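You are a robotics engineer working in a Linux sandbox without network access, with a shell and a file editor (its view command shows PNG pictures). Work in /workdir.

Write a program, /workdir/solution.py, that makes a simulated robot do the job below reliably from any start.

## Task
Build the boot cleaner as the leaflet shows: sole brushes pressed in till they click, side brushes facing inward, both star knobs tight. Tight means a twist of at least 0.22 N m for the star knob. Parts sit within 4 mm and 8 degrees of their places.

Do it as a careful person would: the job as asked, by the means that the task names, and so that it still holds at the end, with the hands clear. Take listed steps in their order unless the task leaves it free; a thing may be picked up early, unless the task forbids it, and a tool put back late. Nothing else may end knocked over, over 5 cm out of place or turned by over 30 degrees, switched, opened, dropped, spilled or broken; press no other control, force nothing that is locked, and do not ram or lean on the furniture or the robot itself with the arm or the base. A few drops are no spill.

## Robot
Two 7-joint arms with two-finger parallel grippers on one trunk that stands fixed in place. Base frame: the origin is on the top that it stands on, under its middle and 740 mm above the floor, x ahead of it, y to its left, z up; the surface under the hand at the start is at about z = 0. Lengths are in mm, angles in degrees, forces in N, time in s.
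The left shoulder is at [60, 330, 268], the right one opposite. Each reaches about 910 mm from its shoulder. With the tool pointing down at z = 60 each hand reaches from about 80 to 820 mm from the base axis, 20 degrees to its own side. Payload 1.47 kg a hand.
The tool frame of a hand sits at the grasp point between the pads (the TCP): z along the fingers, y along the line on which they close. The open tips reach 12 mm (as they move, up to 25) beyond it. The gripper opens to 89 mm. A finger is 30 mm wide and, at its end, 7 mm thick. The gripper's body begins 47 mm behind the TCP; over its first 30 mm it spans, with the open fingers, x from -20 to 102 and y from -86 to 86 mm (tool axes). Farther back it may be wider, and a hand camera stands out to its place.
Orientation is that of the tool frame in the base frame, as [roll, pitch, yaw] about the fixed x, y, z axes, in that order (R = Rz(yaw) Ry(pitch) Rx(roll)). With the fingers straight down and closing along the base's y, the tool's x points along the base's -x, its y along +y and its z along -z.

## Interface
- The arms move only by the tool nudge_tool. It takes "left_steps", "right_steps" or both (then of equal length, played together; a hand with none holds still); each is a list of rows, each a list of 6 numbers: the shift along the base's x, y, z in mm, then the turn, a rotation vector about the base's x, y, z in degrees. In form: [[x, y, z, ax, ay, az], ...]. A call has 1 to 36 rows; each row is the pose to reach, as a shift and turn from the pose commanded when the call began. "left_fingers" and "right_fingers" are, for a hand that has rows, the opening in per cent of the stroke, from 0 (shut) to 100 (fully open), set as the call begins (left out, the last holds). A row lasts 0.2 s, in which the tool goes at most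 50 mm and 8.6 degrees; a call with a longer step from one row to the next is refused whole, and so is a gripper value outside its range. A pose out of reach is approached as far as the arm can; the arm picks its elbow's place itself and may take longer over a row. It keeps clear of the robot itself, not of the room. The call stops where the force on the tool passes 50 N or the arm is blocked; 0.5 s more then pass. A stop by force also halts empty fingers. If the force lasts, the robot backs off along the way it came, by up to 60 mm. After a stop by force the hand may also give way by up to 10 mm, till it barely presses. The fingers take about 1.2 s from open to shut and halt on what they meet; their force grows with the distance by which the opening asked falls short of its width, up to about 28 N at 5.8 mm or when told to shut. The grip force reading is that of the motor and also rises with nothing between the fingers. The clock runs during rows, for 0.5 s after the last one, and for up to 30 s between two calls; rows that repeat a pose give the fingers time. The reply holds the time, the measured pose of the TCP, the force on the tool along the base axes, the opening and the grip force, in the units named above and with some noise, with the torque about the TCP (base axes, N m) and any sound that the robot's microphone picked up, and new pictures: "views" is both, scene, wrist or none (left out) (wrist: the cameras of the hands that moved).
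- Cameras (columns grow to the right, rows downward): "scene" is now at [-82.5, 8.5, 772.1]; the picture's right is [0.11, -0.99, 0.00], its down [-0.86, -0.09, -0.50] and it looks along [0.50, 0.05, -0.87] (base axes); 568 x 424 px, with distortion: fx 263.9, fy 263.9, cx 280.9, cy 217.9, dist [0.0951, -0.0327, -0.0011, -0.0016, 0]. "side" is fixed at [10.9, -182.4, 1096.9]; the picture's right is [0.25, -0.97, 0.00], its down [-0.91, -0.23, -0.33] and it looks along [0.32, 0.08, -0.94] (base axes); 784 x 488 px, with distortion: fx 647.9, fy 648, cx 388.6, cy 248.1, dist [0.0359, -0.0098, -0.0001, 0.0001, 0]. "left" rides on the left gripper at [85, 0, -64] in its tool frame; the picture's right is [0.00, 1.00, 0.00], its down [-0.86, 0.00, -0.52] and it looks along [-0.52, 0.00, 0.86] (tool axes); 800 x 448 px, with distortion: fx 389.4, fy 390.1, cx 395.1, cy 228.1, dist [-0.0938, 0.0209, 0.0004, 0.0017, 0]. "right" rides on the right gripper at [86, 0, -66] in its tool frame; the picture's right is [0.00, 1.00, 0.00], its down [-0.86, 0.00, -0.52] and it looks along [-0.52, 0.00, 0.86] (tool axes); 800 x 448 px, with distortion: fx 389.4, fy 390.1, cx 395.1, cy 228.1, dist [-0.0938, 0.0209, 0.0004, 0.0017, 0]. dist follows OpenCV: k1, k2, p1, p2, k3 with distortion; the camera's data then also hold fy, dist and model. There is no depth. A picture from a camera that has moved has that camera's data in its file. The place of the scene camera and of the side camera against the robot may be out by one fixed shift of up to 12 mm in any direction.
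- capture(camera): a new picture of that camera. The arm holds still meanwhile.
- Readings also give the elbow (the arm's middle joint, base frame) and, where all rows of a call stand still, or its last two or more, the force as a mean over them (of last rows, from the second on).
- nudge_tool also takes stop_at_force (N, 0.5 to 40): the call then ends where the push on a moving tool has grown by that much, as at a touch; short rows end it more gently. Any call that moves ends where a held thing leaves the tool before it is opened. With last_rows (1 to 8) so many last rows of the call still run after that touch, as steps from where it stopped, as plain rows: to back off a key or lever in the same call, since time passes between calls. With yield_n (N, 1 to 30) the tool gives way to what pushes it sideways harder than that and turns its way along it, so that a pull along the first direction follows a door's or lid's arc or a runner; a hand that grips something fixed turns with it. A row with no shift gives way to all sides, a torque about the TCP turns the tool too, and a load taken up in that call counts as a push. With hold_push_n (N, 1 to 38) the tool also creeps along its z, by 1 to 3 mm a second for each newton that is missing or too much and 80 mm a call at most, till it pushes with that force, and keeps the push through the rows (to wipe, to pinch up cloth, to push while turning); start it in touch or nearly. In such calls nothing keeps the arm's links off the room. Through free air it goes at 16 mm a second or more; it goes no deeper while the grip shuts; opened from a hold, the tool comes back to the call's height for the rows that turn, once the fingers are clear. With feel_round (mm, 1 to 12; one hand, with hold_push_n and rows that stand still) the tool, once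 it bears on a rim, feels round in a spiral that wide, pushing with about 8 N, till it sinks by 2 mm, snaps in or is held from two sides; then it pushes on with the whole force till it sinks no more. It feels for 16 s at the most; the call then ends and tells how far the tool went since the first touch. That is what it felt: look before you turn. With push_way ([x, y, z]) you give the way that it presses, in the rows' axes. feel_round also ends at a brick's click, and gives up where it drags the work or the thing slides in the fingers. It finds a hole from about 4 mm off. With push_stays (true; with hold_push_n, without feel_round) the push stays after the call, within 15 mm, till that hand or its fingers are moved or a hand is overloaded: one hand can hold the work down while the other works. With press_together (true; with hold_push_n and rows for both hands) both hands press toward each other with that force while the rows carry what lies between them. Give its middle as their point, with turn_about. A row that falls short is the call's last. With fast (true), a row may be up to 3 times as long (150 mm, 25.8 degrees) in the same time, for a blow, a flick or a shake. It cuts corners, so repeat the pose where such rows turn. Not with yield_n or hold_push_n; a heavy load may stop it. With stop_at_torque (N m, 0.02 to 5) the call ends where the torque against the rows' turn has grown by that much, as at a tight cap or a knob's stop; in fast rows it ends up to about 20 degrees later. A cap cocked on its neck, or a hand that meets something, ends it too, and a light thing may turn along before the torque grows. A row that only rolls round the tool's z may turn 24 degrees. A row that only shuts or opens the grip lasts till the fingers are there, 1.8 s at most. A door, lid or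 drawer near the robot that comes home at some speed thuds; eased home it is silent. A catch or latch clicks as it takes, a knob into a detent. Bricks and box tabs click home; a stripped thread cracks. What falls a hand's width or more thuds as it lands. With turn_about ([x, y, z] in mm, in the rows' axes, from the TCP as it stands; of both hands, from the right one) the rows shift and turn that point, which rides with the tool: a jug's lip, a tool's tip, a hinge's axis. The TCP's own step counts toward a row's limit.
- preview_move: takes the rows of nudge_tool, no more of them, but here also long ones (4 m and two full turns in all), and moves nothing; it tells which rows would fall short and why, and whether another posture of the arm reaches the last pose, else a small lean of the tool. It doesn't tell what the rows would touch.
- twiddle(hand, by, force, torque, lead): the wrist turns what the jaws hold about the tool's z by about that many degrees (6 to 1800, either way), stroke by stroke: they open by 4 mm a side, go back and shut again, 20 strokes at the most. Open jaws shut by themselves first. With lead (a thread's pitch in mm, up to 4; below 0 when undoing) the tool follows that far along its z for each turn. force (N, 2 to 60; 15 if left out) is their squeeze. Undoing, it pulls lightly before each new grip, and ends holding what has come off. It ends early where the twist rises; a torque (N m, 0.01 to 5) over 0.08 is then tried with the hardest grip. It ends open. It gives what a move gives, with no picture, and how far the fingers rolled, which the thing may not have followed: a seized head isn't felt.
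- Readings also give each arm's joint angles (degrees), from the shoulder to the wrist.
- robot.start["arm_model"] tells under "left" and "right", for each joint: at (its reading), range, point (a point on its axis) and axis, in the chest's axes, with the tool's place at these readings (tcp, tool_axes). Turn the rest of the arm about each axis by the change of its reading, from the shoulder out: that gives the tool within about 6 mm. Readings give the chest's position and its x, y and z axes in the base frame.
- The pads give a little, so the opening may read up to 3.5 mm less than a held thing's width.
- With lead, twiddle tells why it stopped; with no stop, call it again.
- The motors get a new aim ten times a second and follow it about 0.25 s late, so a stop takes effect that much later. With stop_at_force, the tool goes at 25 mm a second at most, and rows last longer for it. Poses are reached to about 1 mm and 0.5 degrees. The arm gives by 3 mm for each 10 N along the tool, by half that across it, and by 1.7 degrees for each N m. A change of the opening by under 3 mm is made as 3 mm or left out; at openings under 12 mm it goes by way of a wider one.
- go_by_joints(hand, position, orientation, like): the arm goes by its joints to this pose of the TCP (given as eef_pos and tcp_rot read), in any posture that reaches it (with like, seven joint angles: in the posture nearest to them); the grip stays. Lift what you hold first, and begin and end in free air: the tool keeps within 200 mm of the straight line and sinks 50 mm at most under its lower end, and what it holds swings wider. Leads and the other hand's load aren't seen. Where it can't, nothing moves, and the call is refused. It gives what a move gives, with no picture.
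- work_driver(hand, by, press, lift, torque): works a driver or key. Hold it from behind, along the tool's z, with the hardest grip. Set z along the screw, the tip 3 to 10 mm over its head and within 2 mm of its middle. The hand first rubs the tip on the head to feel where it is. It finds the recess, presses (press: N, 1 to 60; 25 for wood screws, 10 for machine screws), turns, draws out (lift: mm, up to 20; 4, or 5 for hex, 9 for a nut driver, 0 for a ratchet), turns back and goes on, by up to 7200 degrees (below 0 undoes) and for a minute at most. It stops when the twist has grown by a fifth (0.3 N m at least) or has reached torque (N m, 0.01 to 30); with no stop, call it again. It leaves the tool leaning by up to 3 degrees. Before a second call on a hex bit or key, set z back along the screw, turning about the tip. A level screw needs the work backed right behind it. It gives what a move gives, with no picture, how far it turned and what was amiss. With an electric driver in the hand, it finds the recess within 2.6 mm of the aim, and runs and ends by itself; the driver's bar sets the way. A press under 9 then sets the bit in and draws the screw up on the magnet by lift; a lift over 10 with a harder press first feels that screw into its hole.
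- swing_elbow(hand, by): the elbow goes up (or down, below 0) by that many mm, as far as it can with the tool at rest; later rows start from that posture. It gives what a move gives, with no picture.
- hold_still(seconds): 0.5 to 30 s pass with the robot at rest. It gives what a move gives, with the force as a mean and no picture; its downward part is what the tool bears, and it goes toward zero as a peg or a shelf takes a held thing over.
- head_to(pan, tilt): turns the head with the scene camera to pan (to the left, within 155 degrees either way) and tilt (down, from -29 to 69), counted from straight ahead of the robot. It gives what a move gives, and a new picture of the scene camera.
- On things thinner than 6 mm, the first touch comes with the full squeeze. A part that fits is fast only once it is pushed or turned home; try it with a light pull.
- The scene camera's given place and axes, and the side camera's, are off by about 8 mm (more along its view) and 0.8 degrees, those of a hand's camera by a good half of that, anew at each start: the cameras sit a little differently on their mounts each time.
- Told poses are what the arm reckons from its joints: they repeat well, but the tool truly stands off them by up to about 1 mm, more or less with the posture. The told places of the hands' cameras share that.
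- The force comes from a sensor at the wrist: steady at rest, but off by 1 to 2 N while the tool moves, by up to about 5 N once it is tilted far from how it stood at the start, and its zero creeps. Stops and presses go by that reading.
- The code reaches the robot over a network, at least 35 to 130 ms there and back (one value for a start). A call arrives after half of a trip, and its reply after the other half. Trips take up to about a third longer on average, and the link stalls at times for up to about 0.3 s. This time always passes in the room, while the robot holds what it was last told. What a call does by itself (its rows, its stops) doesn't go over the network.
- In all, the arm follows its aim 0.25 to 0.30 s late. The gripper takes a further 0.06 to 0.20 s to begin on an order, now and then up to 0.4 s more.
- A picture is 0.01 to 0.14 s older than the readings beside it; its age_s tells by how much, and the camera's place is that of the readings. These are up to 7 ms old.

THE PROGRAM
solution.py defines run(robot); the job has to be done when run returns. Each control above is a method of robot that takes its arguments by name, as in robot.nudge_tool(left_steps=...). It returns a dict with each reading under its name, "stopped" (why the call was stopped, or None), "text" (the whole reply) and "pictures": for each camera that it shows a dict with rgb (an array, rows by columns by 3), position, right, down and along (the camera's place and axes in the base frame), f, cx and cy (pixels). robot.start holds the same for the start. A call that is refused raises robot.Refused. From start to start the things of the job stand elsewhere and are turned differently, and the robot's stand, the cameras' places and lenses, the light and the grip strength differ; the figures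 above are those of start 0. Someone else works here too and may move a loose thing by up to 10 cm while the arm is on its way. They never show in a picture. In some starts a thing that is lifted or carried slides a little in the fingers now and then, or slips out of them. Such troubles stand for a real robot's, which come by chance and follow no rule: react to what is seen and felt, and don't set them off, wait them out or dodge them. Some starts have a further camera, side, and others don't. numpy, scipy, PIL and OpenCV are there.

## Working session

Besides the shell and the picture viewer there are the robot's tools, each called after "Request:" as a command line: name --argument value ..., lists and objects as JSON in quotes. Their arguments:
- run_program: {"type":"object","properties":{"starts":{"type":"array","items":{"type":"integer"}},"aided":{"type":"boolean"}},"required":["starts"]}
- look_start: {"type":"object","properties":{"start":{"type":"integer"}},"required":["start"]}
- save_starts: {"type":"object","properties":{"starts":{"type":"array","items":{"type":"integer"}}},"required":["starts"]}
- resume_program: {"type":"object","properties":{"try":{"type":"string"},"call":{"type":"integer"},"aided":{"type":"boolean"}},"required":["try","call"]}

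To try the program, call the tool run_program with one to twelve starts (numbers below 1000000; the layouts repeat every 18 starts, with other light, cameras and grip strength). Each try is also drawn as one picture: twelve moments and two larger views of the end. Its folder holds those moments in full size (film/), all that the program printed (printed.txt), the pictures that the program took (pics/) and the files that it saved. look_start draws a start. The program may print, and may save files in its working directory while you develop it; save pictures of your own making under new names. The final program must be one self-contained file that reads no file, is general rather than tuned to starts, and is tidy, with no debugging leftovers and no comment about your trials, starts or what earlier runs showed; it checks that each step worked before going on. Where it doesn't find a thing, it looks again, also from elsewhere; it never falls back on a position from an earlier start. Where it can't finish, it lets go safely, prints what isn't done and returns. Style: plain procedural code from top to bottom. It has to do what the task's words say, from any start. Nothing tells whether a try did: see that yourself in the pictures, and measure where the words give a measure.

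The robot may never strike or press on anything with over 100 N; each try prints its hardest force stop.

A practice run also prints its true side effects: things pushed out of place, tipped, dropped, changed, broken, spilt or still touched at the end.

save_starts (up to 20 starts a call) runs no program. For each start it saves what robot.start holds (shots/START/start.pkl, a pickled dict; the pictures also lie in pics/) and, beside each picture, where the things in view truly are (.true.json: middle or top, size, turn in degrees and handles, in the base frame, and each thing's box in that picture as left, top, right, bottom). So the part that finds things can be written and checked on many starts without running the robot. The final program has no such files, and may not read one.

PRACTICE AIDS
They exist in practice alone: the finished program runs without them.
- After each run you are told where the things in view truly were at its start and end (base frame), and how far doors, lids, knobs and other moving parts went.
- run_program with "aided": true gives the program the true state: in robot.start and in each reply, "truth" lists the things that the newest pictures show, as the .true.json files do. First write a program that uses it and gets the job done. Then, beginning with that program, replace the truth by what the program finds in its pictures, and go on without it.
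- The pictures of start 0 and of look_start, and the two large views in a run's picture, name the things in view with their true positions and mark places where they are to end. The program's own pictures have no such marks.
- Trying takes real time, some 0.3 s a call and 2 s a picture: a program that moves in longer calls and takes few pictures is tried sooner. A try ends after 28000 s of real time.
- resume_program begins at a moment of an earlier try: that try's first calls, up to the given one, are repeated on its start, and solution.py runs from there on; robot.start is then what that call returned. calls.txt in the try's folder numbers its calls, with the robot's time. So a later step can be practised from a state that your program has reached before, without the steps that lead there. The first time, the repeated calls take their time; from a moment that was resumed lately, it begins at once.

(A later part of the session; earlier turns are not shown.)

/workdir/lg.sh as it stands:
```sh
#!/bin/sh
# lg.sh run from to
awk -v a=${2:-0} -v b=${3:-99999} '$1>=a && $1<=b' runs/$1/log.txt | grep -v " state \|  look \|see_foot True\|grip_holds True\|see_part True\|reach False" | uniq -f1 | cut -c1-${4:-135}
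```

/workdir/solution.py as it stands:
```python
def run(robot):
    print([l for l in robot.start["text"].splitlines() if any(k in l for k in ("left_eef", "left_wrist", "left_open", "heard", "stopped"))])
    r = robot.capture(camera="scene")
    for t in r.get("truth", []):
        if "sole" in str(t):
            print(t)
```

Request:
resume_program --try "034_start115" --call 123 --aided true

```text
start 115: the program ran to its end; ended at 190 s after 1 calls; force stops 0; side effects: boot sole1 is still touched; picture: runs/041_start115/film.png
truly, at the start (base frame, mm): boot cleaner foot middle [362.0, -122.0, 55.0], turned -90.0 degrees; side brush middle [416.0, 124.0, 43.0], turned -10.0 degrees; rain cover middle [139.0, -494.0, 8.0], turned 166.0 degrees; side brush middle [375.0, -535.0, 43.0], turned 5.0 degrees; rain cover middle [102.0, -60.0, 8.0], turned -12.0 degrees; mud bar middle [507.0, -283.0, 29.0], turned -104.0 degrees; sole brush middle [269.0, 222.0, 19.0], turned 4.0 degrees; sole brush middle [541.0, 25.0, 19.0], turned -179.0 degrees; sole brush middle [310.0, -372.0, 19.0], turned -77.0 degrees; star knob middle [234.0, -238.0, 12.0], turned -91.0 degrees; star knob middle [167.0, -265.0, 12.0], turned -1.0 degrees; boot cleaner leaflet middle [654.0, -439.0, 133.0], turned -90.0 degrees; slotted rest middle [507.0, -283.0, 9.0], turned -104.0 degrees
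truly, at the end (base frame, mm): boot cleaner foot middle [362.0, -122.0, 55.0], turned -90.0 degrees; side brush middle [416.0, 124.0, 43.0], turned -10.0 degrees; rain cover middle [139.0, -494.0, 8.0], turned 166.0 degrees; side brush middle [375.0, -535.0, 43.0], turned 5.0 degrees; rain cover middle [102.0, -60.0, 8.0], turned -12.0 degrees; mud bar middle [507.0, -283.0, 29.0], turned -104.0 degrees; sole brush middle [369.0, -122.0, 31.0], turned 90.0 degrees; sole brush middle [369.0, -67.0, 32.0], turned -90.0 degrees; sole brush middle [310.0, -372.0, 19.0], turned -77.0 degrees; star knob middle [234.0, -238.0, 12.0], turned -91.0 degrees; star knob middle [167.0, -265.0, 12.0], turned -1.0 degrees; slotted rest middle [507.0, -283.0, 9.0], turned -104.0 degrees; boot cleaner leaflet middle [654.0, -439.0, 133.0], turned -90.0 degrees
['left_eef_pos: [400.5, -66.9, 46.2]', 'left_wrist_force: [0.7, 3.1, 0.4]', 'left_opening: 47.7']
{'name': 'sole brush', 'centre': [369.0, -122.0, 31.0], 'size': [42.0, 140.0, 38.0], 'yaw': 90.0, 'tilt': 0, 'foot_top_z': [12.0, 50.0]}
{'name': 'sole brush', 'centre': [369.0, -67.0, 32.0], 'size': [42.0, 140.0, 38.0], 'yaw': -90.0, 'tilt': 0, 'foot_top_z': [13.0, 51.0]}
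{'name': 'sole brush', 'centre': [310.0, -372.0, 19.0], 'size': [42.0, 140.0, 38.0], 'yaw': -77.0, 'tilt': 0, 'foot_top_z': [0.0, 38.0]}
```

Request:
resume_program --try "034_start115" --call 124 --aided true

```text
start 115: the program ran to its end; ended at 192 s after 1 calls; force stops 0; side effects: none; picture: runs/042_start115/film.png
truly, at the start (base frame, mm): boot cleaner foot middle [362.0, -122.0, 55.0], turned -90.0 degrees; side brush middle [416.0, 124.0, 43.0], turned -10.0 degrees; rain cover middle [139.0, -494.0, 8.0], turned 166.0 degrees; side brush middle [375.0, -535.0, 43.0], turned 5.0 degrees; rain cover middle [102.0, -60.0, 8.0], turned -12.0 degrees; mud bar middle [507.0, -283.0, 29.0], turned -104.0 degrees; sole brush middle [269.0, 222.0, 19.0], turned 4.0 degrees; sole brush middle [541.0, 25.0, 19.0], turned -179.0 degrees; sole brush middle [310.0, -372.0, 19.0], turned -77.0 degrees; star knob middle [234.0, -238.0, 12.0], turned -91.0 degrees; star knob middle [167.0, -265.0, 12.0], turned -1.0 degrees; boot cleaner leaflet middle [654.0, -439.0, 133.0], turned -90.0 degrees; slotted rest middle [507.0, -283.0, 9.0], turned -104.0 degrees
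truly, at the end (base frame, mm): boot cleaner foot middle [362.0, -122.0, 55.0], turned -90.0 degrees; side brush middle [416.0, 124.0, 43.0], turned -10.0 degrees; rain cover middle [139.0, -494.0, 8.0], turned 166.0 degrees; side brush middle [375.0, -535.0, 43.0], turned 5.0 degrees; rain cover middle [102.0, -60.0, 8.0], turned -12.0 degrees; mud bar middle [507.0, -283.0, 29.0], turned -104.0 degrees; sole brush middle [369.0, -122.0, 32.0], turned 90.0 degrees; sole brush middle [369.0, -67.0, 32.0], turned -90.0 degrees; sole brush middle [310.0, -372.0, 19.0], turned -77.0 degrees; star knob middle [234.0, -238.0, 12.0], turned -91.0 degrees; star knob middle [167.0, -265.0, 12.0], turned -1.0 degrees; slotted rest middle [507.0, -283.0, 9.0], turned -104.0 degrees; boot cleaner leaflet middle [654.0, -439.0, 133.0], turned -90.0 degrees
['left_eef_pos: [399.8, -68.4, 96.8]', 'left_wrist_force: [0.0, 0.1, 0.1]', 'left_opening: 48.3', 'heard: pop']
{'name': 'sole brush', 'centre': [369.0, -122.0, 32.0], 'size': [42.0, 140.0, 38.0], 'yaw': 90.0, 'tilt': 0, 'foot_top_z': [13.0, 51.0]}
{'name': 'sole brush', 'centre': [369.0, -67.0, 32.0], 'size': [42.0, 140.0, 38.0], 'yaw': -90.0, 'tilt': 0, 'foot_top_z': [13.0, 51.0]}
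{'name': 'sole brush', 'centre': [310.0, -372.0, 19.0], 'size': [42.0, 140.0, 38.0], 'yaw': -77.0, 'tilt': 0, 'foot_top_z': [0.0, 38.0]}
```

Request:
resume_program --try "034_start115" --call 127 --aided true

```text
start 115: the program ran to its end; ended at 198 s after 1 calls; force stops 0; side effects: boot sole2 is still touched; picture: runs/043_start115/film.png
truly, at the start (base frame, mm): boot cleaner foot middle [362.0, -122.0, 55.0], turned -90.0 degrees; side brush middle [416.0, 124.0, 43.0], turned -10.0 degrees; rain cover middle [139.0, -494.0, 8.0], turned 166.0 degrees; side brush middle [375.0, -535.0, 43.0], turned 5.0 degrees; rain cover middle [102.0, -60.0, 8.0], turned -12.0 degrees; mud bar middle [507.0, -283.0, 29.0], turned -104.0 degrees; sole brush middle [269.0, 222.0, 19.0], turned 4.0 degrees; sole brush middle [541.0, 25.0, 19.0], turned -179.0 degrees; sole brush middle [310.0, -372.0, 19.0], turned -77.0 degrees; star knob middle [234.0, -238.0, 12.0], turned -91.0 degrees; star knob middle [167.0, -265.0, 12.0], turned -1.0 degrees; boot cleaner leaflet middle [654.0, -439.0, 133.0], turned -90.0 degrees; slotted rest middle [507.0, -283.0, 9.0], turned -104.0 degrees
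truly, at the end (base frame, mm): boot cleaner foot middle [362.0, -122.0, 55.0], turned -90.0 degrees; side brush middle [416.0, 124.0, 43.0], turned -10.0 degrees; rain cover middle [139.0, -494.0, 8.0], turned 166.0 degrees; side brush middle [375.0, -535.0, 43.0], turned 5.0 degrees; rain cover middle [102.0, -60.0, 8.0], turned -12.0 degrees; mud bar middle [507.0, -283.0, 29.0], turned -104.0 degrees; sole brush middle [369.0, -122.0, 32.0], turned 90.0 degrees; sole brush middle [369.0, -67.0, 31.0], turned -90.0 degrees; sole brush middle [310.0, -372.0, 19.0], turned -77.0 degrees; star knob middle [234.0, -238.0, 12.0], turned -91.0 degrees; star knob middle [167.0, -265.0, 12.0], turned -1.0 degrees; slotted rest middle [507.0, -283.0, 9.0], turned -104.0 degrees
['left_eef_pos: [368.7, -69.4, 74.5]', 'left_wrist_force: [-8.4, 11.3, 25.4]', 'left_opening: 0.0', 'heard: snap']
{'name': 'sole brush', 'centre': [369.0, -122.0, 32.0], 'size': [42.0, 140.0, 38.0], 'yaw': 90.0, 'tilt': 0, 'foot_top_z': [13.0, 51.0]}
{'name': 'sole brush', 'centre': [369.0, -67.0, 31.0], 'size': [42.0, 140.0, 38.0], 'yaw': -90.0, 'tilt': 0, 'foot_top_z': [12.0, 50.0]}
{'name': 'sole brush', 'centre': [310.0, -372.0, 19.0], 'size': [42.0, 140.0, 38.0], 'yaw': -77.0, 'tilt': 0, 'foot_top_z': [0.0, 38.0]}
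```

```bash
cd /workdir && cat dev_tail.py; echo; cat lg2.sh; ls runs | tr '\n' ' '; echo; grep -l -w "pop" runs/*/log.txt runs/*/printed.txt 2>/dev/null; grep -h -o "heard[^|]*" runs/*/log.txt 2>/dev/null | sort | uniq -c | sort -rn | head -30
```

```text
# ======== development only
import pickle as _pk, time as _tm, traceback as _tb, inspect as _insp
_S = SimpleNamespace(w=None, log=open('log.txt', 'w'), shots=[], t0=_tm.time(), share=0, states=[])
def _log(*a):
    _S.log.write('%6.1f ' % (_S.w.reply['clock'] if _S.w else 0) + ' '.join(str(x) for x in a) + '\n'); _S.log.flush()
def _f(v, n=1): return '[' + ' '.join('%.*f' % (n, x) for x in np.ravel(v)) + ']'
def _d(a, b): return _f(difference(np.eye(4), inv(a) @ b), 1)
def _wrap(name, after=None, before=None):
    inner = globals()[name]
    def outer(*a, **k):
        if a and isinstance(a[0], SimpleNamespace) and hasattr(a[0], 'robot'): _S.w = a[0]
        b = before(*a, **k) if before else None
        try: r = inner(*a, **k)
        except Exception as e:
            if not getattr(e, 'logged', 0): _log(name, 'RAISED', type(e).__name__, e.args[-1] if e.args else ''); e.logged = 1
            raise
        if after: after(r, b, *a, **k)
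        return r
    globals()[name] = outer
def _state(w):
    return _pk.dumps({k: v for k, v in vars(w).items() if k not in ('robot', 'reply', 'trunk', 'colours')})
def _after_look(v, b, w):
    p = dict(v.picture); p['rgb'] = cv2.imencode('.png', p['rgb'])[1]
    tag = [f.name for f in _tb.extract_stack() if f.name not in ('outer', '_after_look', '<listcomp>')][-1]
    _S.shots.append(dict(hand=v.hand, tag=tag, pic=p, reply={k: x for k, x in w.reply.items() if k not in ('pictures', 'text')},
        mount=dict(w.mount), foot=w.foot and w.foot.frame, built=list(w.built), held=w.held and (w.held.kind, w.held.grip), loose=[(p.kind, p.frame) for p in w.loose], fixed={k: t.frame for k, t in w.fixed.items()}))
    note = ''
    if w.held and 'truth' in w.reply and w.held.grip is not None:
        F = v.tool @ w.held.grip; top = max(s.high[2] for s in w.held.solids)
        c = carry(F, [0, 13 * (w.held.kind == 'side brush'), top / 2]); zs = carry(F, np.vstack([corners(s) for s in w.held.solids]))[:, 2]
        ts = [t for t in w.reply['truth'] if t['name'] == w.held.kind]
        if ts:
            t = min(ts, key=lambda t: np.linalg.norm(np.subtract(t['centre'], c)))
            note = 'TRUE-held ' + _f(F[:3, :3].T @ (t['centre'] - c)) + ' z ' + _f(np.subtract(t['foot_top_z'], [zs.min(), zs.max()]))
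    if tag not in ('look_from', 'see_between', 'close_on') or w.built and tag == 'look_from': _log('  look', len(_S.shots) - 1, tag, note)
_wrap('look', _after_look)
def _before_reply(w, hand, reply, aim=None):
    heard = reply['text'][reply['text'].index('heard'):][:60].replace('\n', ' ') if 'heard' in reply['text'] else ''
    r, p, y = reply[hand + '_tcp_rot']; m = pose(*reply[hand + '_eef_pos'], y, p, r)
    e = difference(aim, m) if aim is not None else np.zeros(6)
    if reply['stopped'] or heard or aim is None or np.linalg.norm(e[:3]) > 2.5:
        st = (reply['stopped'] or ''); st = 'F' if 'force on the tool changed' in st else st[st.find(':') + 1:][:50]
        _log('    reply', hand[0], _f(m[:3, 3]), 'err', _f(e[:3], 0), 'F', _f(reply[hand + '_wrist_force'], 0), 'o', reply[hand + '_opening'], st, heard[:14], 'u %.1f' % (m @ w.held.grip)[2, 3] if w.held and hand == w.hand else '')
_wrap('take_reply', before=_before_reply)
_wrap('take', before=lambda w, p: _log('PLAN', p.part.kind, _f(p.part.frame[:3, 3], 0), 'tilt %.0f' % tilt_of(p.part.frame), p.hand, p.swivel, 'w', p.width, 'side', p.grasp.side, 'direct' if p.direct else 'via', 'cramped' * bool(p.cramped)))
_wrap('put_down', before=lambda w: _log('PUT DOWN'), after=lambda r, b, w: _log(' put down at', _f(tool_pose(w, w.hand)[:3, 3], 0)))
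_wrap('hand_over', lambda r, b, w: _log('HANDED', r))
_wrap('travel', lambda r, b, w, h, g, *a, **k: r or _log('  travel', r, h, _f(g[:3, 3], 0)))
_wrap('haul', lambda r, b, w, g: _log('  haul', r, _f(g[:3, 3], 0)))
_wrap('swing', lambda r, b, *a: r or _log('  swing refused'))
_wrap('in_reach', lambda r, b, w, h, *g: r or _log('  reach', r, h, _f(g[-1][:3, 3], 0), len(g)))
_wrap('close_on', lambda r, b, w, p, g, *a: _log(' close_on', r, _d(inv(g.tool), p.grip) if r else '', '%.2f' % _S.share))
_wrap('fit', lambda r, b, *a, **k: setattr(_S, 'share', r[1]))
_wrap('best_fit', lambda r, b, *a, **k: (setattr(_S, 'share', r[1]), setattr(_S, 'frame', r[0])))
_wrap('see_part', lambda r, b, w, p: _log('  see_part', r, _d(b, p.frame), '%.2f' % _S.share), lambda w, p: p.frame)
def _gh(r, b, v, marks):
    o = find_edges(v.colour, marks.pixels, marks.normals, 6)[0]; a = abs(marks.normals[:, 1]) > 0.7; c = marks.clarity > 0.4
    _log('  grip_holds', r, *['%d:%.1f' % (len(g), np.median(abs(g)) if len(g) else 0) for g in (o[a & c], o[~a & c])])
_wrap('grip_holds', _gh)
_wrap('see_foot', lambda r, b, w, v: _log('  see_foot', r, _d(b, w.foot.frame), '%.2f' % _S.share), lambda w, v: w.foot.frame)
_wrap('see_seated', lambda r, b, w, p, pl: _log('  see_seated', r, _d(w.foot.frame @ pl, _S.frame), '%.2f' % _S.share))
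_wrap('identify', lambda r, b, w, v, k, *a: _log('  identify', k, len(v), '%.2f' % r[0], r[1] and (_f([*r[1].frame[:3, 3], yaw_of(r[1].frame), tilt_of(r[1].frame)], 0), r[1].exact, r[1].place is not None)))
_wrap('draw_clear', lambda r, b, w, p: _log(' no drag possible'), lambda w, p: _log('DRAG', p.kind, _f(middle_of(p), 0)))
_wrap('feel_top', lambda r, b, *a: _log('  feel_top %.1f' % r))
_wrap('locate_foot', lambda r, b, w, v: _log('  locate_foot', _d(b, w.foot.frame), '%.2f' % _S.share), lambda w, v: w.foot.frame)
_wrap('takes_thread', lambda r, b, w: _log('  takes_thread', r))
_wrap('find_foot_again', lambda r, b, w: _log('  FOOT AGAIN', r, '%.2f' % _S.share))
_wrap('lower_into', lambda r, b, w, p: _log(' lower_into', r, '%.1f' % underside(w), _f(p[:2, 3], 0)))
_wrap('press_home', lambda r, b, *a: _log(' press_home', r))
_wrap('tighten', lambda r, b, *a: _log(' tighten', r))
_wrap('calibrate', lambda r, b, w, h, v: _log('calib', h, _d(np.eye(4), w.mount[h]), _f([*w.foot.frame[:2, 3], yaw_of(w.foot.frame)]), '%.2f' % _S.share))
_wrap('list_parts', lambda r, b, w, v, l: _log('parts', r, *[p.kind[:4] + _f([*p.frame[:2, 3], yaw_of(p.frame)], 0) for p in w.loose]))
def _mark(w, *a): _S.states.append((w.reply['clock'], _state(w))); _log('state', len(_S.states) - 1)
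_wrap('fetch', before=_mark); _wrap('search', before=_mark)
def _truth(r, b, w, v, k, *a):
    r = r[1]
    seen = {tuple(t['centre']): t for s in _S.shots[-len(v):] for t in s['reply'].get('truth', []) if t['name'] == k} if v else {}
    if r:
        P = np.vstack([corners(q) for q in r.solids]); m = carry(r.frame, (P.min(0) + P.max(0)) / 2)
        t = min(seen.values(), key=lambda t: np.linalg.norm(t['centre'][:2] - m[:2]), default=None)
        _log('    TRUTH mine', _f(m, 0), 'true', t and (t['centre'], t['yaw'], t['tilt']))
    else: _log('    TRUTH', [(t['centre'], t['tilt']) for t in seen.values()])
_wrap('identify', _truth)
_run = run
def run(robot):
    try: _run(robot)
    finally:
        st = {k: v for k, v in robot.start.items() if k not in ('pictures', 'truth', 'text')}
        _pk.dump(dict(start=st, shots=_S.shots, truth=[], states=_S.states, colours=_S.w and _S.w.colours), open('data.pkl', 'wb'))
        print('pictures', len(_S.shots), 'real s', round(_tm.time() - _S.t0), 'cpu', round(_tm.process_time()))
_wrap('find_wall', lambda r, b, *a: _log('wall', r))

#!/bin/sh
./lg.sh $1 $2 $3 ${4:-150} | grep -v "heard: snap\|press_home True\|haul True\|locate_foot\|see_seated True\|lower_into True\|takes_thread True\|o 0.0  *$\|feel_top -\?0\.\| F  *$"
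002_start0 003_start0 004_start0 005_start0 006_start0 007_start0 008_start0 009_start0 010_start16 010_start20 011_start21 011_start22 011_start25 011_start26 012_start7 013_start6 014_start18 015_start18 015_start19 015_start20 015_start21 016_start19 016_start20 016_start22 016_start23 016_start26 016_start27 016_start28 016_start29 017_start22 018_start30 018_start31 018_start32 018_start33 018_start34 018_start35 018_start36 018_start37 019_start33 020_start34 021_start34 022_start30 022_start31 022_start32 022_start33 022_start35 022_start36 022_start37 022_start38 023_start33 024_start33 024_start36 024_start38 024_start39 024_start40 024_start41 024_start42 024_start43 025_start44 025_start45 026_start50 026_start55 027_start58 027_start59 027_start60 027_start61 027_start62 027_start63 027_start64 028_start33 028_start36 028_start38 028_start40 028_start41 028_start42 028_start43 029_start40 030_start36 030_start38 030_start40 030_start41 030_start42 030_start44 030_start47 031_start101 031_start102 031_start103 031_start104 031_start105 031_start106 031_start107 032_start108 032_start109 032_start110 032_start111 032_start112 032_start113 032_start114 033_start112 034_start115 034_start116 034_start117 034_start118 034_start119 034_start120 034_start121 035_start115 036_start115 037_start115 038_start115 039_start115 040_start115 041_start115 042_start115 043_start115 
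runs/018_start30/log.txt
runs/022_start31/log.txt
runs/024_start43/log.txt
runs/027_start64/log.txt
runs/030_start42/log.txt
runs/042_start115/printed.txt
    145 heard: snap 
     20 heard: thud 
     13 heard: snap st 
      4 heard: pop 
      1 heard: thud stopped in row 5 (left hand): the held thing lef 
      1 heard: thud st u 122.8
      1 heard: thud st u 111.7
      1 heard: thud fi 
      1 heard: thud
      1 heard: snap st u 41.7
      1 heard: snap st u 12.9
      1 heard: pop u 104.2
```

```bash
cd /workdir && sed -n 1,32p my/final_v5.py; sed -n 224,350p my/final_v5.py; sed -n 818,1135p my/final_v5.py
```

```text
"""Builds the boot cleaner in the leaflet's order, with both hands and their cameras.

Poses are 4 x 4 matrices; lengths are in mm and angles in degrees. A part's own frame lies in the
middle of its underside, with x along its length and z up. The foot's frame lies on the table
between its two rods, with x pointing away from the slots of the mud bar.
"""
import itertools
from contextlib import suppress
from operator import itemgetter
from types import SimpleNamespace

import cv2
import numpy as np
from scipy.ndimage import gaussian_filter
from scipy.spatial.transform import Rotation

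HANDS = {"left": 1, "right": -1}  # the side of the trunk that each arm stands on
FULL_OPENING = 88.8
FLIP = np.diag([1.0, -1.0, -1.0, 1.0])  # from an upright frame to a tool that points down
first, second = itemgetter(0), itemgetter(1)


class Trouble(Exception):
    """A step didn't work."""


class Lost(Trouble):
    """A part isn't where it should be, and has to be looked for. Holds the part and what happened."""


# ---------------------------------------------------------------- poses



def swing(w, hand, goal, angles):
    """Goes by the joints to the goal and posture, in stages if the wrist rolls over. Tells whether it got there."""
    stages = np.linspace(joints(w, hand), angles, 4 if abs(joints(w, hand)[4] - angles[4]) > 90 else 2)
    for aim, like in zip([forward(w, hand, stage)[0] for stage in stages[1:-1]] + [goal], stages[1:]):
        turn = Rotation.from_matrix(aim[:3, :3]).as_euler("xyz", degrees=True)
        try:
            reply = w.robot.go_by_joints(hand=hand, position=aim[:3, 3].tolist(), orientation=turn.tolist(),
                                         like=like.tolist())
        except w.robot.Refused:
            return False
        take_reply(w, hand, reply, aim)
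        if reply["stopped"]:
            return False
    return True


# ---------------------------------------------------------------- shapes

def box(x0, x1, y0, y1, z0, z1, stuff=None):
    """A block. One of bristles, or of no stuff named, hides things but has no crisp edges to fit."""
    return SimpleNamespace(low=np.array([x0, min(y0, y1), z0], float), high=np.array([x1, max(y0, y1), z1], float),
                           round=False, stuff=stuff, crisp=stuff not in (None, "black", "tawny"))


def peg(x, y, radius, z0, z1, stuff=None, lobes=0.0):
    """An upright cylinder, with six lobes if they are given a height. A flat one is the rim of a hole."""
    solid = box(x - radius, x + radius, y - radius, y + radius, z0, z1, stuff)
    solid.round, solid.lobes = True, lobes
    return solid


STUFFS = (None, "table", "green", "metal", "wood", "black", "tawny", "red")  # black and tawny are bristles
ROD, ROD_TOP, PLATE_TOP, KNOB_DOWN = 108.0, 109.0, 12.0, 100.0
PLATE = box(-97.5, 84.6, -134.6, 134.6, 0, 9.8, "green")  # its top edges are rounded, so they show lower
FOOT = [PLATE] + [box(x, x + 5.5, -74.5, 74.5, 12.3, 18.7, "green") for x in (71.2, -76.7)]
for s in (-1, 1):
    FOOT += [box(-59.5, 59.5, y0 * s, y1 * s, 12.3, 18.7, "green")
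             for y0, y1 in ((22.2, 33.7), (78.2, 91.6), (124.3, 130.6))]
    FOOT += [box(x0, x1, y0 * s, 97.6 * s, 12.3, 39.8, "green")
             for x0, x1, y0 in ((-97, -91.5, 78.3), (-83.4, -77.8, 78.3), (-91.5, -83.4, 91.2))]
    FOOT += [peg(0, ROD * s, 3.8, 12.3, ROD_TOP, "metal")]
SHAPES = {
    "foot": FOOT,
    "sole brush": [box(-70, 70, -20.7, 20.7, 1.5, 17, "wood"), box(-66, 66, -18.5, 18.5, 17, 38, "black")],
    "mud bar": [box(-90, 90, -3, 3, 0, 45, "metal")],
    "side brush": [box(-70, 70, -15, 15, 0, 85, "wood"), box(-66, 66, 15, 41, 33, 70, "tawny"),
                   *(peg(0, 0, 5, z, z, "wood") for z in (0, 85))],
    "rain cover": [box(-70, 70, -19, 19, 13, 15, "metal"), box(-70, 70, 16, 19, 0, 13, "metal"),
                   box(-70, 70, -19, -16, 0, 13, "metal"), *(peg(0, 0, 4.7, z, z, "metal") for z in (13, 15))],
    "star knob": [peg(0, 0, 16.2, 12.5, 23.5, "red", lobes=1.6), peg(0, 0, 9, 0, 12.5, "red")],
    "rest": [box(-60, 60, -20, 20, 0, 18, "wood")],
    "leaflet": [box(-97 + z * 0.36, 97, -210, 210, z, z + 33) for z in range(0, 240, 33)],
    "head's post": [peg(0, 0, 56, 0, 70), peg(0, 0, 44, 70, 420)],
    "arm's base": [peg(0, 0, 66, 0, 12), peg(0, 0, 50, 0, 160), peg(0, 0, 68, 160, 330)],
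}
HAND = [box(-20, 20, -52, 52, -80, -47), box(-57, 40, -52, 52, -150, -78), box(20, 112, -46, 46, -110, -58),
        peg(0, 0, 48, -300, -150)]


def thing(kind, frame, exact=True, place=None):
    """A thing on the table. Its frame is exact where it stands upright on the table or has a place on the foot.

    One that is held also has its grip, which is its frame in the tool's.
    """
    return SimpleNamespace(kind=kind, frame=frame, solids=SHAPES[kind], exact=exact, place=place,
                           grip=None, width=None, side=0, marks=None)


def finger_solids(width):
    """The two fingers at this opening, in the tool's frame."""
    tip = tip_length(width)
    steps = ((8, tip - 12, tip), (16, tip - 50, tip - 11), (25, tip - 62, tip - 50), (48, -60, tip - 62))
    return [box(-15, 15, s * width / 2, s * (width / 2 + thick), z0, z1)
            for s in (-1, 1) for thick, z0, z1 in steps]


def corners(solid):
    if not solid.round:
        return np.array(list(itertools.product(*zip(solid.low, solid.high))))
    ring = [(np.cos(angle), np.sin(angle), z) for angle in np.radians(range(0, 360, 30)) for z in (-1, 1)]
    return (solid.low + solid.high) / 2 + (solid.high - solid.low) / 2 * ring


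def filling(solids, spacing=14):
    """Points that fill the solids."""
    points = []
    for solid in solids:
        grid = np.array(list(itertools.product(*(np.linspace(low, high, int((high - low) / spacing) + 2)
                                                 for low, high in zip(solid.low, solid.high)))))
        points.append(grid[distances(grid, solid) < 2])
    return np.vstack(points)


def distances(points, solid):
    """How far each point lies outside a solid."""
    half = (solid.high - solid.low) / 2
    off = abs(points - solid.low - half)
    if solid.round:
        off[:, 0], off[:, 1] = np.hypot(off[:, 0], off[:, 1]), 0
    return np.linalg.norm(np.maximum(off - half, 0), axis=1) + np.minimum((off - half).max(axis=1), 0)


def room(points, things):
    """The least distance from the points to the things, counted up to 40 mm."""
    least = 40.0
    for other in things:
        local = carry(inv(other.frame), points)
        local = local[np.all(abs(local[:, :2]) < (260 if other.kind in ("foot", "leaflet") else 135), axis=1)]
        least = min([least] + [distances(local, solid).min() for solid in other.solids if len(local)])
    return least


def lowest_of(kind, frame):
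    return min(carry(frame, corners(solid))[:, 2].min() for solid in SHAPES[kind])


def body_of(other):
    """Points that fill a thing where it is."""
    return carry(other.frame, filling(other.solids))


def middle_of(other):
    return body_of(other).mean(axis=0)




def seated(w, kind=None):
    """The parts that are built in, at their places in the base frame."""
    return [thing(its_kind, w.foot.frame @ place) for its_kind, place in w.built if kind in (None, its_kind)]


def free_seats(w, kind):
    taken = [place for its_kind, place in w.built if its_kind == kind]
    return [seat for seat in PARTS[kind].seats if all(apart(seat, at_height(place, 0))[0] > 20 for place in taken)]


def surroundings(w, but=None):
    """All that stands about on the table, apart from the foot and what is built onto it."""
    return [other for other in w.loose if other is not but and other is not w.held] + list(w.fixed.values())


def obstacles(w, but=None):
    return surroundings(w, but) + ([w.foot] + seated(w) if w.foot else [])


def hand_points(width, held=None):
    """Points that fill the hand and the part that it holds, in the tool's frame."""
    points = filling(HAND + finger_solids(width))
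    return points if held is None else np.vstack([points, carry(held.grip, filling(held.solids))])


def off_wall(w, points):
    """How far the points stay from the wall behind the table."""
    return w.wall - 5 - points[:, 0].max()


def space_for(w, tool, points, others):
    """The room that the hand's points have among the others, the robot's trunk and the wall; none below the table."""
    placed = carry(tool, points)
    return min(room(placed, others + w.trunk), off_wall(w, placed)) if placed[:, 2].min() > 0.5 else -40.0


def strain(w, hand, tool):
    """How far a pose is from where the arm works best."""
    bearing, distance = bearing_of(w, hand, tool)
    return abs(distance - 380) / 20 + abs(wrap(yaw_of(tool) - bearing)) / 30 + tilt_of(tool @ FLIP) / 5


def waypoint(w, hand, tool, height):
    """The pose above this one, and clear of the arm's own shoulder, from which the arm can swing."""
    out = tool[:2, 3] - shoulder(w, hand)
    out *= max(200 / np.linalg.norm(out) - 1, 0)
    return pose(*out, max(height - tool[2, 3], 0)) @ tool


def reaches(w, hand, tools, swivel):
    """Whether the arm gets to all these poses, and up and away from the last, with this roll of the forearm."""
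    if any(bearing_of(w, other_hand(hand), tool)[1] < 220 or swivel and tool[0, 3] > w.wall - 300 for tool in tools):
        return False
    postures = (posture(w, hand, tool, swivel) for tool in tools + [waypoint(w, hand, tools[-1], 260)])
    return all(angles is not None and abs(angles[6]) < 165 for angles in postures)


def turns_of(kind):
    """The turns about its upright axis after which a part is as before."""
    return {"star knob": range(0, 360, 60), "side brush": (0,)}.get(kind, (0, 180))


def free_places(w, kind, every=False):
    """The frames, in the foot's, that a part of the kind can still take. The middle sole brush leads."""
    seats = free_seats(w, kind)[:None if w.built or every else 1]
    return [seat @ pose(z=PARTS[kind].bottom, yaw=turn) for seat in seats for turn in turns_of(kind)]


def seats_for(w, hand, part, grip, swivel):
    """The free places on the foot that suit this hand and grip, the best first."""
    choice, points = [], hand_points(PARTS[part.kind].release)
    for place in free_places(w, part.kind):
        tool = w.foot.frame @ place @ inv(grip)
        space = space_for(w, tool, points, surroundings(w, part))
        if space > 5 and reaches(w, hand, [tool], swivel):
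            choice.append((strain(w, hand, tool) - min(space, 25), place))
    return [place for _, place in sorted(choice, key=first)]


def open_spots(w):
    """Places on that stretch of the table where the things were laid out, with the free room round each."""
    points = np.vstack([body_of(other) for other in obstacles(w)])[:, :2]
    return [(pose(x, y), np.linalg.norm(points - (x, y), axis=1).min())
            for x, y in itertools.product(range(170, 600, 20), np.arange(*w.stretch, 20))]


def spots_for(w):
    """Frames in which to put the held part down, the best first: upright if the hand allows, and handy to take anew."""
    part, hand = w.held, w.hand
    others, outline = obstacles(w), filling([box(-75, 75, -45, 45, 0, 10)])
    points, grasp = hand_points(part.width + 16), inv(part.grip)
    across = (pose(roll=-part.side) @ grasp)[:2, 1]
    square = pose(yaw=-np.degrees(np.arctan2(across[0], -across[1]))) @ pose(roll=-part.side)
    for pitch in (0, 12, -12, 54, -54, 90, -90, 102, -102, 110, 180) if part.kind == "star knob" else (0,):
        stance = pose(pitch=pitch) @ square
        stance = raised(stance, -min(carry(stance, filling(part.solids))[:, 2].min(), 0))
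        if carry(stance @ grasp, points)[:, 2].min() < -2:
            continue
        choice = []
        for (spot, free), turn in itertools.product(open_spots(w), range(-180, 180, 30)):
            bearing, distance = bearing_of(w, hand, spot)
            frame = spot @ pose(yaw=bearing + turn)
            if 270 < distance < 560 and free > 45:
                way, turning = apart(frame @ stance @ grasp, w.aim[hand])
                choice.append((way / 15 + turning / 20 - room(carry(frame, outline), others), frame @ stance))
        for _, frame in sorted(choice, key=first)[:150]:
            tool, anew = frame @ grasp, thing(part.kind, level(frame))
            if space_for(w, raised(tool, 3), points, others) > 8 and reaches(w, hand, [tool], w.swivel):
                if tilt_of(frame) > 20 or choose_grasp(w, [anew], (0,), 50):
                    yield frame


def grasp_on(kind, side=0, turn=0, offset=None, lean=0, rise=0):
    """A way to hold a part: the tool's pose in the part's frame, and the width between the pads.

    The side tells from where the hand comes, as a turn about the part's length from its top. The
    turn tells at which end the camera is, and the lean tips the hand about the line of its pads.
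    """
    data = PARTS[kind]
    tips, middle, width = data.tips, 0.0, data.width
    if side:
        ends = [carry(pose(roll=-side), corners(solid)) for solid in SHAPES[kind]]
        heights = np.vstack(ends)[:, 2]
        tips = max(heights.max() - 20, heights.min() + 1)
        across = np.vstack([solid for solid in ends if solid[:, 2].max() > tips])[:, 1]
        middle, width = (across.min() + across.max()) / 2, np.ptp(across)
    tips += rise + 12 * abs(np.sin(np.radians(lean)))
    frame = pose(roll=side) @ pose(0, middle, tips, turn) @ pose(data.offset if offset is None else offset)
    return SimpleNamespace(tool=frame @ FLIP @ pose(pitch=lean) @ pose(z=-tip_length(width)), width=width, side=side)


def grasps_of(part):
    """The ways to take a part as it lies, as (awkwardness, grasp). Only those with none serve to build with."""
    kind, tilt = part.kind, tilt_of(part.frame)
    if kind == "star knob" and tilt > 25:
        uphill = np.degrees(np.arctan2(part.frame[2, 1], part.frame[2, 0]))
        turns = range(0, 360, 180 if tilt < 160 else 30)
        for turn, lean, depth in itertools.product(turns, range(-140, 180, 10), (9, 3)):
            tool = pose(z=18, yaw=uphill + turn) @ FLIP @ pose(pitch=lean) @ pose(z=depth - tip_length(35.5))
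            if tilt_of(part.frame @ tool @ FLIP) < 62:
                yield 110 + abs(lean) - depth, SimpleNamespace(tool=tool, width=35.5, side=0)
        return
    own = PARTS[kind].offset
    turns, offsets = (range(0, 360, 30), {0}) if kind == "star knob" else ((0, 180), {own, -50, -25, 0, 25, 50})
    for side in (0, 90, -90, 180):
        if tilt_of(part.frame @ pose(roll=side)) < (40 if side else 60):
            for turn, offset, lean, rise in itertools.product(turns, sorted(offsets), (0, -14, 14, -26, 26), (0, 4)):
                awkward = 100 + abs(side) + abs(lean) / 2 + abs(offset - 25 * bool(side)) / 3 + 3 * rise
                plain = part.exact and (offset, lean, rise) == (own, 0, 0)
                yield 0 if plain else awkward, grasp_on(kind, side, turn, offset, lean, rise)


def has_failed(w, hand, swivel, tool):
    return any(way == (hand, swivel) and np.all(apart(tool, old) < [10, 6]) for way, old in w.failed)


def choose_grasp(w, parts, swivels=(0, -168, 168), limit=np.inf):
    """The best way to take one of these parts that hasn't failed yet and costs less than the limit, or None."""
    best = None
    ways = [(awkward, part, grasp) for part in parts for awkward, grasp in grasps_of(part) if awkward < limit]
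    for (awkward, part, grasp), extra in itertools.product(sorted(ways, key=first), (24, 12, 6)):
        least, width = awkward + (24 - extra) / 2, min(grasp.width + extra, FULL_OPENING)
        if least >= limit or width < grasp.width + 2:
            continue
        tool, points, others = part.frame @ grasp.tool, hand_points(width), obstacles(w, part)
        space = min(space_for(w, tool @ pose(z=-back), points, others) for back in (0, HOVER / 2, HOVER))
        for hand, swivel in itertools.product(HANDS, swivels) if space > -4 else ():
            cost = least + 2 * max(22 - space, 0) + 60 * (space < 2) + strain(w, hand, tool) + 5 * (hand != w.hand)
            cost += {0: 0, -168: 25, 168: 35}[swivel]
            if cost < limit and not has_failed(w, hand, swivel, tool) and reaches(w, hand, [tool, tool @ BACK], swivel):
                direct = not awkward and bool(seats_for(w, hand, part, inv(grasp.tool), swivel))
                cost += 0 if direct or awkward else 100
                if cost < limit:
                    limit = cost
                    best = SimpleNamespace(part=part, hand=hand, swivel=swivel, grasp=grasp, width=width, direct=direct,
                                           cramped=space < 2 or extra < 12)
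    return best


def drags_for(w, part):
    """Ways to draw a part toward open table, the best first: a hand, its shut fingers' pose on the part, a shift."""
    others, body, points = obstacles(w, part), body_of(part), hand_points(0)
    top = np.append(middle_of(part)[:2], body[:, 2].max() + 3)
    headroom = filling([peg(*top[:2], 70, 70, 200)], 20)

    def badness(shift):
        reach = min(abs(bearing_of(w, hand, pose(*top + shift))[1] - 380) for hand in HANDS)
        stations = [body + shift * share for share in (0.3, 0.6, 1)] + [headroom + shift]
        return reach / 10 - sum(min(room(station, others + w.trunk), 30) for station in stations)

    for shift in sorted((70 * pose(yaw=turn)[:3, 0] for turn in range(0, 360, 20)), key=badness)[:5]:
        choice, offsets = [], (0,) if part.kind == "star knob" else (0, -35, 35)
        for offset, turn, lean in itertools.product(offsets, range(0, 360, 30), (0, -20, 20, -35, 35)):
            tips = top + offset * part.frame[:3, 0] * [1, 1, 0]
            tool = pose(*tips, turn) @ FLIP @ pose(pitch=lean) @ pose(z=-tip_length(0))
            way = [raised(tool, HOVER), tool, pose(*shift) @ tool]
            space = min(space_for(w, station, points, others) for station in way)
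            choice += [(strain(w, hand, tool) + abs(offset) / 2 - min(space, 20), hand, way)
                       for hand in HANDS if space > 2]
        usable = ((hand, way[1], shift) for _, hand, way in sorted(choice, key=first) if reaches(w, hand, way, 0))
        yield from itertools.islice(usable, 2)


def meetings_for(w, grasp):
    """Frames in which to hold a part out, so that both hands slant down toward it from their own sides."""
    part, giver, taker = w.held, w.hand, other_hand(w.hand)
    tools = {giver: inv(part.grip), taker: grasp.tool}
    up, left = -tools["left"][:3, 2] - tools["right"][:3, 2], tools["right"][:3, 2] - tools["left"][:3, 2]
    stance = np.eye(4)
    stance[:3, :3] = Rotation.align_vectors([[0, 0, 1], [0, 1, 0]], [up, left])[0].as_matrix()
    points = np.vstack([carry(tool, hand_points(70)) for tool in tools.values()] + [filling(part.solids)])
    tops, choice = skyline(obstacles(w)), []
    for x, y, turn in itertools.product(range(300, 500, 40), range(-120, 121, 40), (-40, -20, 0, 20, 40)):
        frame = raised(clear_of(tops, pose(x, y, 0, turn) @ stance, points), 10)
        choice.append((frame[2, 3] + abs(y) / 5 + abs(turn) / 2, frame))
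    for _, frame in sorted(choice, key=first):
        if all(reaches(w, hand, [frame @ tool, frame @ tool @ BACK], 0) for hand, tool in tools.items()):
            if not has_failed(w, taker, 0, frame @ grasp.tool):
                yield frame


# ---------------------------------------------------------------- getting about

def hop(w, hand, goal, swivel, width):
    """Raises an empty hand, swings it over by the joints and lowers it to the goal. Tells whether it got there."""
    points, others = hand_points(max(opening(w, hand), width or 0)), obstacles(w) + w.trunk
    for floor, margin in ((165, 15), (245, 15), (325, 0)):
        start, end = waypoint(w, hand, w.aim[hand], floor), waypoint(w, hand, goal, floor)
        angles = posture(w, hand, end, swivel)
        if angles is None:
            continue
        if width is not None or apart(start, w.aim[hand])[0] > 3:
            move(w, hand, start, width=width)
        path = [carry(forward(w, hand, between)[0], points) for between in np.linspace(joints(w, hand), angles, 16)]
        ahead, gaps = [off_wall(w, placed) for placed in path], [room(placed, others) for placed in path]
        if min(ahead) < np.clip(min(ahead[0], ahead[-1]) - 20, 0, 55) or min(gaps) < min(margin, gaps[0] + margin):
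            continue
        if swing(w, hand, end, angles) and in_reach(w, hand, goal):
            return apart(end, goal)[0] < 1 or move(w, hand, goal, step=30)
    return False


def travel(w, hand, goal, swivel=0, width=None):
    """Brings an empty hand to the goal, if need be by way of a place near its shoulder. Tells whether it is there."""
    if hop(w, hand, goal, swivel, width):
        return True
    roll = 168 * round(joints(w, hand)[4] / 168)
    home = pose(*shoulder(w, hand), 330, 35 * HANDS[hand]) @ pose(260, yaw=roll) @ FLIP
    return not w.reply["stopped"] and hop(w, hand, home, roll, None) and hop(w, hand, goal, swivel, width)


def ways_to(w, goal):
    """Ways to carry the held part to above the goal, the best first: just clear of the things, and off the trunk."""
    hand, start = w.hand, w.aim[w.hand]
    ends = [posture(w, hand, tool, w.swivel) for tool in (start, goal)]
    if ends[1] is None:
        return []
    ends[0] = joints(w, hand) if ends[0] is None else ends[0]
    coarse = [forward(w, hand, angles)[0] for angles in np.linspace(*ends, 9)]
    count = int(max(sum(map(apart, coarse, coarse[1:])) / [22, 7.5])) + 2
    direct = [forward(w, hand, angles)[0] for angles in np.linspace(*ends, count)]
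    aside = np.cross(goal[:3, 3] - start[:3, 3], [0, 0, 1])
    aside /= max(np.linalg.norm(aside), 200)
    tops, points, ways = skyline(obstacles(w)), hand_points(w.held.width, w.held), []
    held = carry(w.held.grip, filling(w.held.solids))
    for bulge in (0, 50, -50, 100, -100, 150, -150):
        bows = bulge * np.sin(np.linspace(0, np.pi, count))
        path = [clear_of(tops, pose(*aside * bow) @ tool, points) for tool, bow in zip(direct, bows)]
        heights = np.array([start[2, 3]] + [tool[2, 3] for tool in path] + [goal[2, 3]])
        heights = np.minimum(np.maximum.accumulate(heights)[2:], np.maximum.accumulate(heights[::-1])[:1:-1])
        path = [at_height(tool, z) for tool, z in zip(path, heights)]
        gaps = np.array([min(room(carry(tool, held), w.trunk), off_wall(w, carry(tool, points))) for tool in path])
        if gaps.min() > min(25, gaps[0] - 3, gaps[-1] - 3):
            ways.append((heights.mean() + abs(bulge) / 6 + 3 * (40 - gaps.min()), path))
    return [path for _, path in sorted(ways, key=first)]


def haul(w, goal):
    """Carries the held part to the goal, if there is a way that the arm can go. Tells whether it got there."""
    path = next((path for path in ways_to(w, goal) if in_reach(w, w.hand, *path, goal)), None)
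    if path is None:
        return False
    above = move(w, w.hand, *path, step=36)
    if w.reply["stopped"]:
        raise Lost(set_down_here(w), "met something on its way")
    return above and move(w, w.hand, goal, step=5, stop_at_force=15)


def park(w, hand):
    """Brings a hand to its own side, out of the other's way. Tells whether it is there."""
    side = HANDS[hand]
    goal = pose(260, 700 * side, 380, 60 * side) @ FLIP
    return apart(w.aim[hand], goal)[0] < 20 or travel(w, hand, goal)


def use(w, hand):
    """Makes this the hand that works, and parks the other one."""
    w.hand = hand
    if not park(w, other_hand(hand)):
        raise Trouble(f"the {other_hand(hand)} hand can't get out of the way")


# ---------------------------------------------------------------- looking

FLAT = (10, 10, 0, 0, 0, 10)  # the slack of a thing that stands on something known
FREE = (5, 5, 3, 5, 5, 5)
HINT = 0.28  # the likeness from which a place is worth a closer look
SURVEYS = (  # x, y, yaw and pitch of the left hand; the right hand mirrors them
    ((380, 470, -90, 28), (500, 380, 0, 28), (330, 260, 90, 28), (250, 130, 0, 20), (480, 60, -90, 28)),
    ((260, 560, 60, 24), (520, 480, -60, 28), (560, 200, 70, 30), (280, 340, -20, 14), (330, 40, -70, 24)),
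)


def look(w):
    w.reply = {**w.reply, **w.robot.capture(camera=w.hand)}
    return make_view(w, w.hand, w.reply["pictures"][w.hand])
```

```bash
cd /workdir && for r in 018_start30 022_start31 024_start43 027_start64 030_start42; do echo "=== $r"; grep -n -w -B7 -A9 "pop" runs/$r/log.txt | cut -c1-150; done
```

```text
=== 018_start30
72- 243.3  close_on True [0.1 -0.9 0.4 -0.0 -0.0 -0.0] 0.90
73- 243.3   reach True left [347 -4 96] z [45 45 56 96 97 97 97 97 97 97 137 96]
74- 250.4   look 39 lower_into TRUE-held [-0.2 1.1 -0.3] z [-1.6 0.6]
75- 250.4   grip_holds True 52:0.5 15:0.1
76- 250.4   see_foot True [0.4 0.3 -0.1 0.0 0.0 0.3] 0.76
77- 254.7     reply l [347.9 -4.2 46.7] err [0 -1 5] F [-1 -2 0] o 42.1 F  u 14.2
78- 256.1  lower_into True 14.2 [0 -56]
79: 257.1     reply l [347.4 -3.1 96.6] err [-0 1 -0] F [-0 0 0] o 48.4  heard: pop 
80- 260.0     reply l [315.6 0.6 75.8] err [-0 1 8] F [0 0 0] o 0.0 F  
81- 262.1     reply l [316.1 -0.1 74.5] err [0 0 0] F [-7 8 26] o 0.0  heard: snap 
82- 264.3     reply l [315.5 0.7 93.8] err [-1 1 -11] F [-0 0 0] o 0.0   
83- 265.5  press_home True
84- 265.5   look 40 see_seated 
85- 265.5   see_seated True [-0.5 0.6 -0.4 0.0 0.0 0.1] 0.87
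86- 265.5 PLAN mud bar [485 28 6] tilt 0 ('left', 80, 0) w 30 side 0 direct
87- 270.6   look 41 see_part 
88- 270.6   see_part True [0.6 0.2 0.0 0.0 0.0 0.0] 0.90
=== 022_start31
97- 415.5   grip_holds False 55:2.8 16:1.1
98- 415.5 PUT DOWN
99- 415.5 put_down RAISED Trouble the sole brush can't be brought to a free spot
100- 415.5 PUT DOWN
101- 415.5 put_down RAISED Trouble the sole brush can't be brought to a free spot
102- 415.5     reply l [404.0 94.3 46.3] err [0 -1 26] F [-1 -1 -0] o 42.2 F  u 14.4
103- 449.0     reply l [403.9 90.6 45.6] err [-0 -4 -1] F [0 -9 -4] o 56.2   
104: 450.4     reply l [403.9 95.5 157.2] err [-0 1 1] F [-1 0 0] o 58.5  heard: pop 
=== 024_start43
142- 561.5   grip_holds True 49:0.9 15:0.2
143- 561.5   see_foot True [0.9 -0.1 0.0 0.0 0.0 -0.0] 0.62
144- 563.7     reply r [402.1 -67.0 49.8] err [-0 0 3] F [-2 -0 -1] o 42.0 F  u 17.5
145- 566.6   look 66 lower_into TRUE-held [0.4 0.1 0.2] z [-2.3 0.2]
146- 566.6   grip_holds True 49:0.3 15:0.1
147- 569.3     reply r [400.9 -66.7 46.4] err [0 0 5] F [-1 -0 0] o 42.0 F  u 14.0
148- 570.8  lower_into True 14.0 [0 56]
149: 571.8     reply r [400.5 -67.0 96.6] err [-0 -1 0] F [-0 -0 -0] o 48.4  heard: pop 
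150- 574.6     reply r [370.2 -67.1 75.8] err [-0 -0 8] F [-1 -1 1] o 0.0 F  
151- 576.6     reply r [369.9 -66.7 74.6] err [0 0 0] F [-11 -8 27] o 0.0  heard: snap 
152- 578.8     reply r [370.5 -67.0 94.1] err [1 -0 -10] F [-1 -0 -1] o 0.0   
153- 580.0  press_home True
154- 580.0 state 17
155- 580.0 PLAN mud bar [506 -283 6] tilt 0 right 0 w 18 side 0 direct
156- 584.5   look 67 see_part 
157- 584.5   see_part True [0.4 -0.3 0.0 0.0 0.0 0.1] 0.96
158- 592.1  close_on True [-0.4 0.0 0.1 0.0 0.0 0.0] 0.79
=== 027_start64
63- 280.6  close_on True [-0.7 0.0 -0.0 0.0 0.0 0.0] 0.73
64- 294.4   haul True [392 37 95]
65- 294.4   look 35 build_in TRUE-held [0.6 0.6 0.1] z [-1.2 0.0]
66- 294.4   grip_holds True 58:1.4 17:0.1
67- 294.4   see_foot True [0.9 -0.2 0.0 0.0 0.0 0.0] 0.70
68- 298.9     reply l [392.9 37.1 45.5] err [0 0 4] F [-0 0 -0] o 42.0 F  u 13.4
69- 300.4  lower_into True 13.4 [0 56]
70: 301.5     reply l [392.9 37.1 96.2] err [-0 -0 1] F [0 0 0] o 48.4  heard: pop 
71- 304.6     reply l [361.4 37.0 75.6] err [0 -0 8] F [-0 0 1] o 0.0 F  
72- 306.6   feel_top 0.0
73- 306.6     reply l [361.0 36.9 74.3] err [0 0 0] F [-6 5 25] o 0.0  heard: snap 
74- 308.9     reply l [361.6 36.7 93.2] err [1 -0 -11] F [-0 0 0] o 0.0   
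75- 310.2  press_home True
76- 310.2 state 6
77- 310.2 PLAN mud bar [534 -19 6] tilt 0 left 0 w 30 side 0 direct 
78- 318.3   look 36 see_part 
79- 318.3   see_part True [0.3 -0.5 0.0 0.0 0.0 -0.1] 0.96
=== 030_start42
51- 294.7   identify sole brush 4 4.60 ('[372 157 13 1 0]', True, True)
52- 294.7     TRUTH mine [372 157 33] true ([373.0, 156.0, 31.0], 90.0, 0)
53- 294.7 state 5
54- 294.7 PLAN sole brush [372 157 13] tilt 0 left 0 w 48 side 0 direct cramped
55- 313.9   look 44 see_part 
56- 313.9   see_part True [0.0 -0.1 0.0 0.0 0.0 -0.4] 0.44
57- 322.0  close_on True [4.5 0.0 0.1 0.0 0.0 0.0] 0.79
58: 322.0     reply l [398.8 157.3 136.3] err [-0 0 -0] F [1 0 -2] o 41.9  heard: pop u 104.2
59- 326.7   haul True [399 157 95]
60- 326.7   look 46 build_in TRUE-held [-3.8 -0.2 -0.8] z [-2.3 -0.9]
61- 326.7   grip_holds True 55:2.2 6:2.3
62- 326.7   see_foot True [0.0 -0.2 0.0 0.0 0.0 0.0] 0.73
63- 329.1     reply l [399.5 156.9 50.0] err [0 -0 4] F [0 0 -2] o 41.9 F  u 18.0
64- 332.0   look 47 lower_into TRUE-held [-3.2 -0.1 -0.2] z [-3.5 1.7]
65- 332.0   grip_holds True 55:2.1 6:2.0
66- 335.1     reply l [398.2 156.9 46.8] err [0 -0 5] F [1 0 -1] o 41.9 F  u 14.7
67- 336.5  lower_into True 14.7 [0 56]
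```

```bash
cd /workdir && cat > probe.py <<'EOF'
WIDTH, STEP = @W@, @S@
def show(tag, r):
    print(tag, r["left_eef_pos"], r["left_wrist_force"], r["left_opening"], r["left_finger_force"], [l for l in r["text"].splitlines() if "heard" in l or "stopped" in l])
def run(robot):
    show("start", robot.start)
    show("open", robot.nudge_tool(left_steps=[[0]*6], left_fingers=100*WIDTH/88.8))
    n = -(-50 // STEP)
    show("back", robot.nudge_tool(left_steps=[[0,0,50*(i+1)/n,0,0,0] for i in range(n)]))
    r = robot.capture(camera="scene")
    print([(t["centre"], t["tilt"]) for t in r.get("truth", []) if "sole" in t["name"]])
EOF
sed 's/@W@/46/; s/@S@/20/' probe.py > solution.py
```

```text
(no output)
```

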